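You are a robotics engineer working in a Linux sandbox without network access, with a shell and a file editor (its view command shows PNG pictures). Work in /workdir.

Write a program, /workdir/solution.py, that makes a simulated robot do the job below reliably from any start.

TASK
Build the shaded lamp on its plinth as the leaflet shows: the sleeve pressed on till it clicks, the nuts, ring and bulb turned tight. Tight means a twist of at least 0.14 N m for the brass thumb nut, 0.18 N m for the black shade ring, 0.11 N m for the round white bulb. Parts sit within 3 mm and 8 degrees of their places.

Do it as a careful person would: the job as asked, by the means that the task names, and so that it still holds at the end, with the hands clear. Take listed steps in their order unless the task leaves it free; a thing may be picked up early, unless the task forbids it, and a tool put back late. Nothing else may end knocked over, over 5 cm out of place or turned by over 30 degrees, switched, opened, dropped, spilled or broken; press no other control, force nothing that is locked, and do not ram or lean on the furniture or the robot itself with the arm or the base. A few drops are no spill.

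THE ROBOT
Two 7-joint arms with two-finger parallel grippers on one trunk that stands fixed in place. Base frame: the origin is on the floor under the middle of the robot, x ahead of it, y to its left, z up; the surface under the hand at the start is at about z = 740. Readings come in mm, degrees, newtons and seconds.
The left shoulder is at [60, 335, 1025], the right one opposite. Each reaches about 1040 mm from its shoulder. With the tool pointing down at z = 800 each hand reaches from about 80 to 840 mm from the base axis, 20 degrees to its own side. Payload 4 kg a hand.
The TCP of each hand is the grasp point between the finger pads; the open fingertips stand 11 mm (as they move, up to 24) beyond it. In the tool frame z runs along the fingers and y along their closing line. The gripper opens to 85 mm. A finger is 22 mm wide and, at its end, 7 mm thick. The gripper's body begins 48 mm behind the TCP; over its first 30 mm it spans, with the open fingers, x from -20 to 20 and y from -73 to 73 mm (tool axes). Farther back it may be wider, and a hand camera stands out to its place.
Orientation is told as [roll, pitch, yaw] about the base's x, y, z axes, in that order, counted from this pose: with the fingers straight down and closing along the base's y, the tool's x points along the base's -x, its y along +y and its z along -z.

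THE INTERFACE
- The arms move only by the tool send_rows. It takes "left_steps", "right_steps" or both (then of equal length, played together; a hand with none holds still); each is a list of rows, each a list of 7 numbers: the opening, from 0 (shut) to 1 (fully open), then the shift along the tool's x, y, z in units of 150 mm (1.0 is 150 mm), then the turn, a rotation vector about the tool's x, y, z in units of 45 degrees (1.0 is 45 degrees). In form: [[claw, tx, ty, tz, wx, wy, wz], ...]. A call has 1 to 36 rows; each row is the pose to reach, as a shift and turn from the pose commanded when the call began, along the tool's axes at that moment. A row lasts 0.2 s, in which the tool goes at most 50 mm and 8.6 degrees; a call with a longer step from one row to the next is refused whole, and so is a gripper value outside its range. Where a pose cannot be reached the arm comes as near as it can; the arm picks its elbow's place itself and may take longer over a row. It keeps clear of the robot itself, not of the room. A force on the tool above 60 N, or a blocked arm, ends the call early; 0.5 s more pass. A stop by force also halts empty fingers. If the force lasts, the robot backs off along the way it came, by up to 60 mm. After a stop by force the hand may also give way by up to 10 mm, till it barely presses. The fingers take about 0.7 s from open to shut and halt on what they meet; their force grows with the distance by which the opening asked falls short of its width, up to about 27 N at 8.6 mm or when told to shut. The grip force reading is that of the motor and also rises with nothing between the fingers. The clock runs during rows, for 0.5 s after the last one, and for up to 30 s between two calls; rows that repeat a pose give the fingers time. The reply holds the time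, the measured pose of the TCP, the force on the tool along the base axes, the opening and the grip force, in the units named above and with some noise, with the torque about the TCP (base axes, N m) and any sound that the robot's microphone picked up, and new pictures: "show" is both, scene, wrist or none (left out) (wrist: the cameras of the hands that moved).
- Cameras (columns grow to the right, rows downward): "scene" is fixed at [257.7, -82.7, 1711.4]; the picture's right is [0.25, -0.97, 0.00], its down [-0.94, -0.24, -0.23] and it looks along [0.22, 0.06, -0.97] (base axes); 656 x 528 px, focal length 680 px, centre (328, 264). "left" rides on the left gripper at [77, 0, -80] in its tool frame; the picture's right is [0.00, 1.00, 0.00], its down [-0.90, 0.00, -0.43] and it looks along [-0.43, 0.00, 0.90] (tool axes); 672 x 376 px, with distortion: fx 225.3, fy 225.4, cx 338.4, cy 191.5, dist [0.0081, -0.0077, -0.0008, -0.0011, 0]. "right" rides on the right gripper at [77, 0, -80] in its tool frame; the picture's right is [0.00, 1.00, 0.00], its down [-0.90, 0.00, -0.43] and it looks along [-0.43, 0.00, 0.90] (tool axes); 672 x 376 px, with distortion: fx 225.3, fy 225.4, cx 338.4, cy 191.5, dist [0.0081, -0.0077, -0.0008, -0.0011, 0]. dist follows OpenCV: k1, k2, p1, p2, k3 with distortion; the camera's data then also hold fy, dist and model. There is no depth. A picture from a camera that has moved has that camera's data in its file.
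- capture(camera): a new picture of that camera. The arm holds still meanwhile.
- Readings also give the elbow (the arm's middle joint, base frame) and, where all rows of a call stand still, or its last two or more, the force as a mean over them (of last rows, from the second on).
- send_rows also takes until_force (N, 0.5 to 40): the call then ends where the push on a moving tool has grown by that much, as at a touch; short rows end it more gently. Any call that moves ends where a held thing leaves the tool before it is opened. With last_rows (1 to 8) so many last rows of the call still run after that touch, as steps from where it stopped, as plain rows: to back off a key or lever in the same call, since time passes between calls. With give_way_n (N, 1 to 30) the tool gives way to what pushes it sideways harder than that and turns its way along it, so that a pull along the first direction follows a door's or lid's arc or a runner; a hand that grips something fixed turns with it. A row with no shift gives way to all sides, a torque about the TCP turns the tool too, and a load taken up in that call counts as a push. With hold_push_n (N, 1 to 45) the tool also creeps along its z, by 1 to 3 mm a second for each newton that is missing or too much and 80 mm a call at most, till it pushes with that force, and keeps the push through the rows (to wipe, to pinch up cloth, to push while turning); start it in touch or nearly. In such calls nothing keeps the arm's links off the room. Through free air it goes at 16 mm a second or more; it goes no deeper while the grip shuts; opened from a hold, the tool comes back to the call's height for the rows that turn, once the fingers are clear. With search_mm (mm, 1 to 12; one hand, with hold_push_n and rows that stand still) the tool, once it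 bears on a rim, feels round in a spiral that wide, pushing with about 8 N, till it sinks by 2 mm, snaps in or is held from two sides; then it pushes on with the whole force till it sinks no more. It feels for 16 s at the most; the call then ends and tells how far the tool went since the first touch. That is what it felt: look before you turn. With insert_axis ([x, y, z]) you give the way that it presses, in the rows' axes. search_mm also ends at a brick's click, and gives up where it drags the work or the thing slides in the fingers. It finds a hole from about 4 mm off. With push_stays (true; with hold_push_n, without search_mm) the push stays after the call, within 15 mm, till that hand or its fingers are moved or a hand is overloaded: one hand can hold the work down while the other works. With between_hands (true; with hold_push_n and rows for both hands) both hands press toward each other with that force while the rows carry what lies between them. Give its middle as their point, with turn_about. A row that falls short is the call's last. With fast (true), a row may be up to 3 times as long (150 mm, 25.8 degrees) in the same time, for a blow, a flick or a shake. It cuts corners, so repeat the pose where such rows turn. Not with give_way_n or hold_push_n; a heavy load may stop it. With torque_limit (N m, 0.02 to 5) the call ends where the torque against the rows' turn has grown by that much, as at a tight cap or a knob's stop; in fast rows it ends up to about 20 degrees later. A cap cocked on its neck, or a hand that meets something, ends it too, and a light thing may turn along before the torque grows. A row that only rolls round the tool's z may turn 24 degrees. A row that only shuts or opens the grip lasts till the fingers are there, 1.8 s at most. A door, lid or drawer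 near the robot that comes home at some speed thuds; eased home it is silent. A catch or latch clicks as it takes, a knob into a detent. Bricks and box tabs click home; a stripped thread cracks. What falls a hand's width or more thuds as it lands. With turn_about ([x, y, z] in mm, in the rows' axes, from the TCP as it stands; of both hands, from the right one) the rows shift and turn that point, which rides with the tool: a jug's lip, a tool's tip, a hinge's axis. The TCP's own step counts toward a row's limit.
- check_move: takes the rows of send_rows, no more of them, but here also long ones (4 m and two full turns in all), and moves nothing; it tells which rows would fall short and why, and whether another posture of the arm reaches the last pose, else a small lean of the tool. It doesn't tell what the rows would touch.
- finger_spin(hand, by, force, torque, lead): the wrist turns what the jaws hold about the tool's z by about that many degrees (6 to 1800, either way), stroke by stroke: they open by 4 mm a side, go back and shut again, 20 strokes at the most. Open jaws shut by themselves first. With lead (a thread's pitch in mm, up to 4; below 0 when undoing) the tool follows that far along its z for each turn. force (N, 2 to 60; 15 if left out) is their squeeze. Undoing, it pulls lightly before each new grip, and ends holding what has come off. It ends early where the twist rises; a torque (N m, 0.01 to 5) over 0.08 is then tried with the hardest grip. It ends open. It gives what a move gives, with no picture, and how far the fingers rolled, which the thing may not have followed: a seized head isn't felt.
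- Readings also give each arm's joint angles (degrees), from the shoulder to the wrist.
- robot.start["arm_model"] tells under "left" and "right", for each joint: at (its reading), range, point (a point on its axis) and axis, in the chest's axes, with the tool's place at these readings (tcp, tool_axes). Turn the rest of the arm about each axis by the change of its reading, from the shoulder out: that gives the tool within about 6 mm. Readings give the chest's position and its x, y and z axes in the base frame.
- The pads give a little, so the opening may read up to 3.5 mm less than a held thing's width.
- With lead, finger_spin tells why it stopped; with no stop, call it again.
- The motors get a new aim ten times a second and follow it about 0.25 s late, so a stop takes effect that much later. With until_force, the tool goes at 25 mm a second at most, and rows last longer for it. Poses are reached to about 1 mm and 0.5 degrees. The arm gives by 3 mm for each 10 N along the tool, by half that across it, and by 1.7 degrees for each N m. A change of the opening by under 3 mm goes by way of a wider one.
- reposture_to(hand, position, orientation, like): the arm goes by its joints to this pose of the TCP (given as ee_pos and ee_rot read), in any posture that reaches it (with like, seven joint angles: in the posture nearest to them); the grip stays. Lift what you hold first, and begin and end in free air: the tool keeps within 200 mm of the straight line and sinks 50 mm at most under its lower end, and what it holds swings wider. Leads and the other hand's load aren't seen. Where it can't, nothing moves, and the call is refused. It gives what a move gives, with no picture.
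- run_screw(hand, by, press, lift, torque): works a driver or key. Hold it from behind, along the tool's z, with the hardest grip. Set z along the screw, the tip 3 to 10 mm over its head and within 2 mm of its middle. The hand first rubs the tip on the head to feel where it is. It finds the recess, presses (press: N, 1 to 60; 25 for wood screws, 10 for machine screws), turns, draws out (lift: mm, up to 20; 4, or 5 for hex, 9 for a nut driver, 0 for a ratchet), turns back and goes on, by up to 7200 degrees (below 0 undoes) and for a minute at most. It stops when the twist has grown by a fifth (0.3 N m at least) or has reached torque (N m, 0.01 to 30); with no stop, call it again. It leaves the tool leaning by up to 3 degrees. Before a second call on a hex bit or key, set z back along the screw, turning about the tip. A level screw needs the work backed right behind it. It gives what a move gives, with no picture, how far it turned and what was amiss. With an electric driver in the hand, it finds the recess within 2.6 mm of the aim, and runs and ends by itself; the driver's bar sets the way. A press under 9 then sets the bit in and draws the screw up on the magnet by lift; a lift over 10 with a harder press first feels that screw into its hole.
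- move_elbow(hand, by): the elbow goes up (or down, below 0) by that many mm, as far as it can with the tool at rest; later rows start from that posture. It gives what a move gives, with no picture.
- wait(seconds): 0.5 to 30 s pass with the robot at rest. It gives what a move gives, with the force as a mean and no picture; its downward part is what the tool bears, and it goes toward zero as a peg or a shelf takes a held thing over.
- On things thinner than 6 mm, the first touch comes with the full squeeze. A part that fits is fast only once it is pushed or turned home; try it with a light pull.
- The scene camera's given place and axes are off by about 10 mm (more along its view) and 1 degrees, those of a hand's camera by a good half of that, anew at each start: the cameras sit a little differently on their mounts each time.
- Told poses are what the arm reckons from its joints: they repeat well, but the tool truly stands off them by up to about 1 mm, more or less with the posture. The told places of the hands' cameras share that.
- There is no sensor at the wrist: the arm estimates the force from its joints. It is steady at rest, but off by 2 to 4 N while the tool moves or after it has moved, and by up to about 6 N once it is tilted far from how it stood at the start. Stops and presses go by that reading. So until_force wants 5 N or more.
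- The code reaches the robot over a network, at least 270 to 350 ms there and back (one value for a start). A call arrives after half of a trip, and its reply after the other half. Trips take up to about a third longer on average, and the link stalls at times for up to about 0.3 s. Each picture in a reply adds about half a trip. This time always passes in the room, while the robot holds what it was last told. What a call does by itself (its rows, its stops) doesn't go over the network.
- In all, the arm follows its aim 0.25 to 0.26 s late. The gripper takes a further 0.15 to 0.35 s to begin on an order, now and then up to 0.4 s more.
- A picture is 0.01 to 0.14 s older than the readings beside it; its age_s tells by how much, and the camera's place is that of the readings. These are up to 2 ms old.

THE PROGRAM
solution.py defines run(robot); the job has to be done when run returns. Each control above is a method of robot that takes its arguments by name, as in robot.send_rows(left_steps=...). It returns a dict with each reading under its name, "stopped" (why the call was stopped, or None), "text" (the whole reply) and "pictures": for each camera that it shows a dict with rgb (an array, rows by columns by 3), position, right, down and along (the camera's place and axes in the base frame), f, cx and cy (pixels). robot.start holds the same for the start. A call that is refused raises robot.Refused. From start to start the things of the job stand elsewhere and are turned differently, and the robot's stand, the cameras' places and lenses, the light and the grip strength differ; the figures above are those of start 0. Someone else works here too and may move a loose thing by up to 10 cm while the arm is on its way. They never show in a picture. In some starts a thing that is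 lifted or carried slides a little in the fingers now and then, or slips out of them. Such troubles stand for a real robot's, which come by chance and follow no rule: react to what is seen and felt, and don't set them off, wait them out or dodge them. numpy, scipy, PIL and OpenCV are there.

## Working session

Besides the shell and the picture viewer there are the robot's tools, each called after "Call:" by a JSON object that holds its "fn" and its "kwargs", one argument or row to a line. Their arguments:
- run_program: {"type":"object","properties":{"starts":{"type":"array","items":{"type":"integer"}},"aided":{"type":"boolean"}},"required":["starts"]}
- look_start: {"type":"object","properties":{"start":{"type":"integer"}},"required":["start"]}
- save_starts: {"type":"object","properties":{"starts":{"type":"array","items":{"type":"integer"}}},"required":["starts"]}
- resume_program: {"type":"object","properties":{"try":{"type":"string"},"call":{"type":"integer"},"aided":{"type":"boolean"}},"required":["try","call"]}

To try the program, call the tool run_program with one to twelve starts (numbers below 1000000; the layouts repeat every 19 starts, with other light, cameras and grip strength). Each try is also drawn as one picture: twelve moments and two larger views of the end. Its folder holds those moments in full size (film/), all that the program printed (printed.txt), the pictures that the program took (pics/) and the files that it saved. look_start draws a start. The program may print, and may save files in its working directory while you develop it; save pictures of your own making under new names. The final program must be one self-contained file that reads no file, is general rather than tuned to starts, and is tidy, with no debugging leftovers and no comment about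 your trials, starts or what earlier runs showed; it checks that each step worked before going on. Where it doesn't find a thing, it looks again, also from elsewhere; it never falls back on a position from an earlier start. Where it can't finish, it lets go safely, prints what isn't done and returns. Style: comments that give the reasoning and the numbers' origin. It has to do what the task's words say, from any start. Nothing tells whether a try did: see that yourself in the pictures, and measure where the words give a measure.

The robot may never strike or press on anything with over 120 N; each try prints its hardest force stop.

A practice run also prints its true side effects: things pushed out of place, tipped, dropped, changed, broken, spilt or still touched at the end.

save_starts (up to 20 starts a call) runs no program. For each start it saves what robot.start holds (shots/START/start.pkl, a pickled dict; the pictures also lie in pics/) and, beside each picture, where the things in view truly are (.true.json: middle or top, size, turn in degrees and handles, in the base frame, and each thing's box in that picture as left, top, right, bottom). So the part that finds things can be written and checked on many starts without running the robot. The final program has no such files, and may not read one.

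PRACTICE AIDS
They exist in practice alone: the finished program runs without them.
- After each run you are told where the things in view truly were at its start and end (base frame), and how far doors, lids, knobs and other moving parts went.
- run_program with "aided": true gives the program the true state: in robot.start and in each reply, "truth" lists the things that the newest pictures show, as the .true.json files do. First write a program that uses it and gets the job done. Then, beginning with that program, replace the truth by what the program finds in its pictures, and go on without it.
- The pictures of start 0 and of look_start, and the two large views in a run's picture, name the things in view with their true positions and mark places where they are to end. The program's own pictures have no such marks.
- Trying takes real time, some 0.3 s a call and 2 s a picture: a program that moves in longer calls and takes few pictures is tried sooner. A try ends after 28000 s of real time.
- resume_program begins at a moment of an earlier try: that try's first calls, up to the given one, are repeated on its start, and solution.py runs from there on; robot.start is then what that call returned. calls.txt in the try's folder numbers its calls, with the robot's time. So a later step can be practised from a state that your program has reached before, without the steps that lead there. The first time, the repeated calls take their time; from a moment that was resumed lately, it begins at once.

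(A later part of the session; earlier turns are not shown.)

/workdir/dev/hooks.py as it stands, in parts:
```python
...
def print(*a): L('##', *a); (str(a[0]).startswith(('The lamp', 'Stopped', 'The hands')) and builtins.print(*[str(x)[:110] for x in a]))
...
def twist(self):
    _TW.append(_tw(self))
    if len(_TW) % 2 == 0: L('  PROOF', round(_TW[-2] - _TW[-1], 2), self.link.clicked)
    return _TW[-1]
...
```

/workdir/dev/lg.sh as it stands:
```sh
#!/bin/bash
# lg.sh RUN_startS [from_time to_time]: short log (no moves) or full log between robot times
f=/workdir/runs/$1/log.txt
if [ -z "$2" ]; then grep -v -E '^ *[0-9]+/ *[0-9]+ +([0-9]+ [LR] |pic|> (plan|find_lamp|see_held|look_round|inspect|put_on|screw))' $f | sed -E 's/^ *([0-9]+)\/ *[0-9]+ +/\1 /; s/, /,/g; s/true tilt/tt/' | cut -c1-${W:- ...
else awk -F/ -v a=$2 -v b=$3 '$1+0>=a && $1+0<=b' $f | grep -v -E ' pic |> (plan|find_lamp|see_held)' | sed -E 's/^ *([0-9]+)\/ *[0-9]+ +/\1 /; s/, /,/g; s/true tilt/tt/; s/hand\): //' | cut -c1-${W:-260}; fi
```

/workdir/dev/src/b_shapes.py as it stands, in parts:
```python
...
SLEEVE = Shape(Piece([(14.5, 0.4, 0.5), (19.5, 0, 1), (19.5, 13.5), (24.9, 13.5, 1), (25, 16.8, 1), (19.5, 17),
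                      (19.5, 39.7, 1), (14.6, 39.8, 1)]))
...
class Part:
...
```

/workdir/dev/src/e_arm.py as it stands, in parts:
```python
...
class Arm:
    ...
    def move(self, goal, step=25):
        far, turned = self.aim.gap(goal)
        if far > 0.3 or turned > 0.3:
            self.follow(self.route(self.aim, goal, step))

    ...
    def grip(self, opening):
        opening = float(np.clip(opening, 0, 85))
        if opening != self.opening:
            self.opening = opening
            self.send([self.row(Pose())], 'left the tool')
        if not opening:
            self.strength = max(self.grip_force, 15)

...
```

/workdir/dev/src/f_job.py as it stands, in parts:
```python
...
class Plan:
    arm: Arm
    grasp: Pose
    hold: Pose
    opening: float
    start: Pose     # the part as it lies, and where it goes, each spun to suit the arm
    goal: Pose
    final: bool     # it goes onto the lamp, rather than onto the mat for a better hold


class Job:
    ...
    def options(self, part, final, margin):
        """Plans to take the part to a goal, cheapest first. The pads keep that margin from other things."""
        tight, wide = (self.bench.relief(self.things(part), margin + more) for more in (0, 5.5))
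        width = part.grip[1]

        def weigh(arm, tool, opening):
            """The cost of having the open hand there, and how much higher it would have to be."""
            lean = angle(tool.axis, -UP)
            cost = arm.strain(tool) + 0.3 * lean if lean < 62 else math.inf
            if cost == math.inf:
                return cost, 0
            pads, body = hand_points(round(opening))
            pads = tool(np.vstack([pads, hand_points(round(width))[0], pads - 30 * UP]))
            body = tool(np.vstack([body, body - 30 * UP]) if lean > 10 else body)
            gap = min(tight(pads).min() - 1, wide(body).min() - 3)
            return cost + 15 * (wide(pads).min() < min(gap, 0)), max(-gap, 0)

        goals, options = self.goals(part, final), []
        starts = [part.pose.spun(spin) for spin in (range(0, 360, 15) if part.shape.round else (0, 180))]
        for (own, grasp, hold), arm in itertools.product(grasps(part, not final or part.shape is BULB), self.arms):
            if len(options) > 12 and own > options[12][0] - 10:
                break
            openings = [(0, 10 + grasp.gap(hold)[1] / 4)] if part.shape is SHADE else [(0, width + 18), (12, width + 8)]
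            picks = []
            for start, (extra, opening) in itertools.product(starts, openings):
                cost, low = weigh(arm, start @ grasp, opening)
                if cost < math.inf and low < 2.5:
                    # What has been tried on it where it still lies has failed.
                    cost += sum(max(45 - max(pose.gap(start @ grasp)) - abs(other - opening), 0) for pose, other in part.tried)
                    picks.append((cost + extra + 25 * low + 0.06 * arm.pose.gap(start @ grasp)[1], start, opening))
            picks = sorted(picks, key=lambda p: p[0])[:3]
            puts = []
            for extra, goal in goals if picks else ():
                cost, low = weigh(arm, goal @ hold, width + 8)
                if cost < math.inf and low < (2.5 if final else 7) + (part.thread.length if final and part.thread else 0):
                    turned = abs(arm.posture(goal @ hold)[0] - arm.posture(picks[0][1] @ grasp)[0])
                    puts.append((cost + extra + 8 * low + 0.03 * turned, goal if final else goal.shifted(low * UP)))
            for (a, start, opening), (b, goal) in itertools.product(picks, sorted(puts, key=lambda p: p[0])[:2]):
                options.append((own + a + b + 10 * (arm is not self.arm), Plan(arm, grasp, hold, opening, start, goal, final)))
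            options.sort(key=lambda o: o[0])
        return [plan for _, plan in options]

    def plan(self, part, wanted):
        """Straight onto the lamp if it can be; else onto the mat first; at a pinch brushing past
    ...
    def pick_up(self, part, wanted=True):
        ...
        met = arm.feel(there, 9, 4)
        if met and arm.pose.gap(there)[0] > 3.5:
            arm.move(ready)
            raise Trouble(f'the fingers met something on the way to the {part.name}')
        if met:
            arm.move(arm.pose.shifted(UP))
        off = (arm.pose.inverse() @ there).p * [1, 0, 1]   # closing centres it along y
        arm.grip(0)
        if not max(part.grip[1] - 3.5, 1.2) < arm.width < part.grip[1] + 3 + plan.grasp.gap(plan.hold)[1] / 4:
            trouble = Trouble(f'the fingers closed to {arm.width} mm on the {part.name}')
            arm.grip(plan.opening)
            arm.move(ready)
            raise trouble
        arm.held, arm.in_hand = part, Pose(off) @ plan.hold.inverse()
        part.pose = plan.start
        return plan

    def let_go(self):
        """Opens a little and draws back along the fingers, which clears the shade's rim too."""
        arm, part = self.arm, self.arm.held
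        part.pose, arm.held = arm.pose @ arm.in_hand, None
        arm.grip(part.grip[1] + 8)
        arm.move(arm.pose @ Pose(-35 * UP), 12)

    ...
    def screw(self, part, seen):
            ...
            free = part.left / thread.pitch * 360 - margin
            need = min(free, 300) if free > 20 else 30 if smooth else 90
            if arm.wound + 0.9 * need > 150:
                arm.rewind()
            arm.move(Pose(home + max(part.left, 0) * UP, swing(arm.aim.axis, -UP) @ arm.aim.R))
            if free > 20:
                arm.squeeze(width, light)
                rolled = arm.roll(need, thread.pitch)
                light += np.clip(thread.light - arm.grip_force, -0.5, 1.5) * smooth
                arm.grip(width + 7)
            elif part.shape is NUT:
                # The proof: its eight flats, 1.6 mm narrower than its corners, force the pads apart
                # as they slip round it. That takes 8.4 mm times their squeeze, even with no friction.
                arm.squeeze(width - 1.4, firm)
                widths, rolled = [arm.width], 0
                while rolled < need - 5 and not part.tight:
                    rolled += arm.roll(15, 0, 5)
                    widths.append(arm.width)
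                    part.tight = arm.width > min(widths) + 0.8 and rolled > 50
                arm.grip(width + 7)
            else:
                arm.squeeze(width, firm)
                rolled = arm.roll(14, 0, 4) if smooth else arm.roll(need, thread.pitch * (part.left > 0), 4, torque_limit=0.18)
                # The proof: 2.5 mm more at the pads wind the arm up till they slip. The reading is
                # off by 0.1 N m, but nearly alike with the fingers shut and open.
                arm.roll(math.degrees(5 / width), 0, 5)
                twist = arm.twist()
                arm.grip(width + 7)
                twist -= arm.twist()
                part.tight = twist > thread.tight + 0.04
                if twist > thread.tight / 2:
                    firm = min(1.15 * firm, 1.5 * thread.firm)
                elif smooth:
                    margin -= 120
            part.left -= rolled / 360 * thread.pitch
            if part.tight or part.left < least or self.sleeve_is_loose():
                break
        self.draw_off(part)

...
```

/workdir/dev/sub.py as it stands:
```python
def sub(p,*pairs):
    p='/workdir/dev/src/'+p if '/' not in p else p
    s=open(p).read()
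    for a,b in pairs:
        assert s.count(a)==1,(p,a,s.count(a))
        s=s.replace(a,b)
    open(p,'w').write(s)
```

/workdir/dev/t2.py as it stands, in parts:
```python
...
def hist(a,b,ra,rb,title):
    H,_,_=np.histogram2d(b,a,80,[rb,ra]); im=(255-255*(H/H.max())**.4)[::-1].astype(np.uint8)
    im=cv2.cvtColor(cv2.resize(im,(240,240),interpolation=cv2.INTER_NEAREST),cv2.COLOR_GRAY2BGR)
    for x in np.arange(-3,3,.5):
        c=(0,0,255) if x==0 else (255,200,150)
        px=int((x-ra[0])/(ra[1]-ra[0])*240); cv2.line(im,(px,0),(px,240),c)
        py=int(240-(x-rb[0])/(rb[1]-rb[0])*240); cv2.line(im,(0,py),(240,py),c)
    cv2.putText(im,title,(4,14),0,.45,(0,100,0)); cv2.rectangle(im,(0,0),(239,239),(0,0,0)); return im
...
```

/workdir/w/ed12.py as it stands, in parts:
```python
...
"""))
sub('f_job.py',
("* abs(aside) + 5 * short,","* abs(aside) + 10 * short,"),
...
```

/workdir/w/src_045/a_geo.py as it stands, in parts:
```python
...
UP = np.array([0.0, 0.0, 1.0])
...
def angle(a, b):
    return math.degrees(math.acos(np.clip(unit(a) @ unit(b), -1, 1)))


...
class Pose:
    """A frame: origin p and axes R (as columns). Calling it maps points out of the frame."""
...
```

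```bash
cd /workdir; cat > w/proofs.py <<'E'
import re,glob,sys
for f in sorted(glob.glob(f'/workdir/runs/{sys.argv[1]}_*/log.txt')):
    out={}; name=None; hist=[]
    for l in open(f):
        m=re.search(r'> screw (.*)',l)
        if m: name=m[1].strip(); out.setdefault(name,[]).append('|')
        m=re.search(r'Tz (\S+) w (\S+) (\S+) j',l)
        if m: hist.append(m.groups())
        m=re.search(r'PROOF (\S+)',l)
        if m: out[name].append(f'{m[1]}@{float(hist[-3][2]):.0f}N')
    print(f.split('/')[-2][-4:],*[k[-4:]+' '+' '.join(v) for k,v in out.items() if 'nut' not in k],sep='   ')
E
python w/proofs.py 045; python w/proofs.py 046; W=200 dev/lg.sh 045_start174 0 9999 | tail -32 | head -24 | cut -c1-150
```

```text
t172
t173   ring | 0.34@12N   bulb | 0.21@9N
t174   ring | 0.2@6N 0.2@8N 0.2@11N 0.23@13N   bulb | 0.09@6N 0.18@6N
t175   ring | 0.36@12N   bulb | 0.19@12N
t176   ring | 0.2@10N 0.26@13N   bulb | 0.16@8N
t178   ring | 0.02@8N 0.21@7N 0.08@12N 0.18@13N 0.38@10N
t179   ring | 0.01@7N 0.18@8N 0.26@10N   bulb | 0.15@6N 0.26@10N
t181   ring | 0.27@8N   bulb | 0.24@9N
t183   ring | 0.1@6N 0.19@6N 0.25@10N   bulb | 0.13@7N 0.15@6N
t187
t188   ring | 0.16@10N 0.02@11N -0.06@8N 0.05@8N -0.09@13N 0.02@12N -0.02@13N | -0.01@6N -0.01@6N 0.01@7N -0.01@13N 0.02@10N 0.03@11N 0.0@7N
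t189   ring | 0.3@9N   bulb | 0.17@8N
1008   ring | 0.01@14N -0.02@12N 0.0@11N -0.05@11N 0.01@14N -0.01@14N 0.02@15N | 0.01@14N 0.13@14N 0.12@12N 0.24@14N
1015   ring | -0.04@6N -0.01@10N -0.01@9N 0.04@8N 0.06@5N -0.03@3N -0.02@3N | 0.24@8N
2001
3001
3002
4009
4010   ring | -0.05@6N -0.01@7N 0.05@7N 0.08@7N -0.05@7N 0.04@7N -0.05@10N 0.02@9N -0.01@9N | 0.04@7N 0.14@10N 0.17@13N 0.03@10N 0.16@11N 0.17@14N 0.24@14N
4015
1003 506 R 1  [526.3,59.8,865.4] [-0.2,0.2,-44.8] F [1.5,-0.1,0.2] Tz -0.12 w 52.1 0.1 j [72,77]  
1004 507 R 1  [526.2,59.8,866.4] [-0.2,0.2,-44.8] F [1.2,-0.2,0.5] Tz -0.15 w 52.1 0.0 j [72,77]  
1006 508 R 1  [526.3,59.8,866.5] [-0.2,0.2,-44.8] F [1.2,0.0,0.4] Tz -0.16 w 44.9 0.0 j [72,77]  
1007 509 R 1  [526.3,59.8,866.6] [-0.2,0.2,-44.8] F [1.3,-0.3,0.4] Tz -0.17 w 44.9 5.6 j [72,77]  
1009 510 R 4  [526.2,59.6,866.4] [-0.1,-0.1,-58.5] F [1.3,1.1,-0.1] Tz 0.22 w 44.9 5.9 j [71,65]  
1010 511 R 2  [526.2,59.7,866.3] [-0.1,-0.1,-65.1] F [1.8,0.5,0.3] Tz 0.32 w 44.9 5.5 j [71,59]  
1012 512 R wait  [526.2,59.7,866.3] [-0.1,-0.1,-65.1] F [1.6,0.4,0.2] Tz 0.29 w 44.9 5.5 j [71,59]  
1013 513 R 1  [526.1,59.7,866.2] [-0.1,-0.1,-65.2] F [1.6,-0.5,0.2] Tz 0.23 w 51.6 0.0 j [71,59]  
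1015 514 R wait  [526.1,59.8,866.3] [-0.1,-0.1,-65.2] F [1.5,-0.2,0.1] Tz 0.2 w 51.6 0.1 j [71,59]  
1015 PROOF 0.09 True
1016 515 R 1  [526.2,59.8,866.3] [-0.1,-0.1,-65.2] F [1.5,0.0,0.1] Tz 0.22 w 44.9 0.2 j [71,59]  
1018 516 R 1  [526.2,59.8,866.5] [-0.1,-0.1,-65.1] F [1.2,-0.2,0.0] Tz 0.21 w 44.9 6.8 j [71,59]  
1019 517 R 4  [526.2,59.5,866.3] [-0.2,-0.1,-78.8] F [2.4,0.6,0.6] Tz 0.11 w 44.9 6.6 j [70,47]  
1020 518 R 2  [526.2,59.8,866.2] [-0.2,0.0,-85.3] F [1.1,0.2,0.0] Tz 0.15 w 44.9 7.0 j [70,41]  
1022 519 R wait  [526.2,59.8,866.2] [-0.2,0.0,-85.3] F [1.2,0.3,0.0] Tz 0.15 w 44.9 6.5 j [70,41]  
1023 520 R 1  [526.2,59.7,866.2] [-0.2,0.0,-85.8] F [0.9,-0.7,1.0] Tz 0.0 w 51.6 0.1 j [70,41]  
1025 521 R wait  [526.2,59.8,866.2] [-0.2,0.0,-85.8] F [0.9,-0.8,0.5] Tz -0.03 w 51.6 0.0 j [70,41]  
1025 PROOF 0.18 True
1026 522 R 1  [526.2,59.8,866.2] [-0.2,0.0,-85.8] F [1.3,-0.4,0.0] Tz -0.01 w 51.6 0.1 j [70,41]  
1027 523 R 2  [525.8,59.8,906.5] [-0.2,0.1,-85.8] F [1.7,0.4,-1.3] Tz -0.09 w 51.6 0.1 j [75,42]  
1027 < screw tight True left -0.9
1027 > inspect bulb
1028 524 R 1  [525.8,59.8,906.5] [-0.2,0.0,-85.8] F [1.9,0.5,-1.2] Tz -0.12 w 60.7 0.0 j [75,42]  
1030 525 R 4  [461.7,59.5,933.0] [0.0,0.0,-90.0] F [0.8,0.4,-0.4] Tz 0.1 w 60.7 0.1 j [72,32]  
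```

```bash
cd /workdir; cat > w/ed13.py <<'E'
import sys; sys.path.insert(0,'/workdir/dev')
from sub import sub
sub('f_job.py',
("""    opening: float
    start: Pose""","""    width: float    # the most that the part measures between the pads
    opening: float
    start: Pose"""),
("""        width = part.grip[1]

        def weigh(arm, tool, opening):
""","""
        def weigh(arm, tool, opening):
"""),
("""            openings = [(0, 10 +""","""            # Leaning pads may come to lie on the sleeve's flange.
            width = 2 * SLEEVE.radius if part.shape is SLEEVE and angle(grasp.axis, -UP) > 25 else part.grip[1]
            openings = [(0, 10 +"""),
("Plan(arm, grasp, hold, opening, start, goal, final)","Plan(arm, grasp, hold, width, opening, start, goal, final)"),
("< arm.width < part.grip[1] + 3 + plan.grasp","< arm.width < plan.width + 3 + plan.grasp"),
("""        arm.grip(part.grip[1] + 8)
        arm.move(arm.pose @ Pose(-35 * UP), 12)""","""        arm.grip(max(part.grip[1], arm.width) + 8)
        arm.move(arm.pose @ Pose(-35 * UP), 12)"""),
("""                light += np.clip(thread.light - arm.grip_force, -0.5, 1.5) * smooth
""","""                lack = np.clip(thread.light - arm.grip_force, -0.5, 1.5) * smooth
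                light, firm = light + lack, firm + lack
"""),
("""                twist = arm.twist()
""","""                twist, force = arm.twist(), arm.grip_force
"""),
("""                part.tight = twist > thread.tight + 0.04
                if twist > thread.tight / 2:
                    firm = min(1.15 * firm, 1.5 * thread.firm)
                elif smooth:
                    margin -= 120
""","""                part.tight = twist > thread.tight + 0.04 and force > 0.85 * thread.firm
                seated = twist > thread.tight / 2
                firm += np.clip(thread.firm * (1.3 if seated else 1) - force, -1, 3)
                if smooth and not seated:
                    margin -= 120
"""))
E
python w/ed13.py; dev/mk.sh dev/hooks.py
```

```text
1789 solution.py
```

```bash
cd /workdir && ls && wc -l dev/src/*.py && cat dev/mk.sh
```

```text
dev
pics
runs
shots
solution.py
start0
w
  252 dev/src/a_geo.py
   67 dev/src/b_shapes.py
  219 dev/src/c_view.py
  233 dev/src/d_find.py
  218 dev/src/e_arm.py
  700 dev/src/f_job.py
 1689 total
#!/bin/bash
# mk.sh [extra files]: solution.py = sources + extras
cd /workdir; cat dev/src/*.py "$@" > solution.py; python -c "import ast;ast.parse(open('solution.py').read())" && wc -l solution.py
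```

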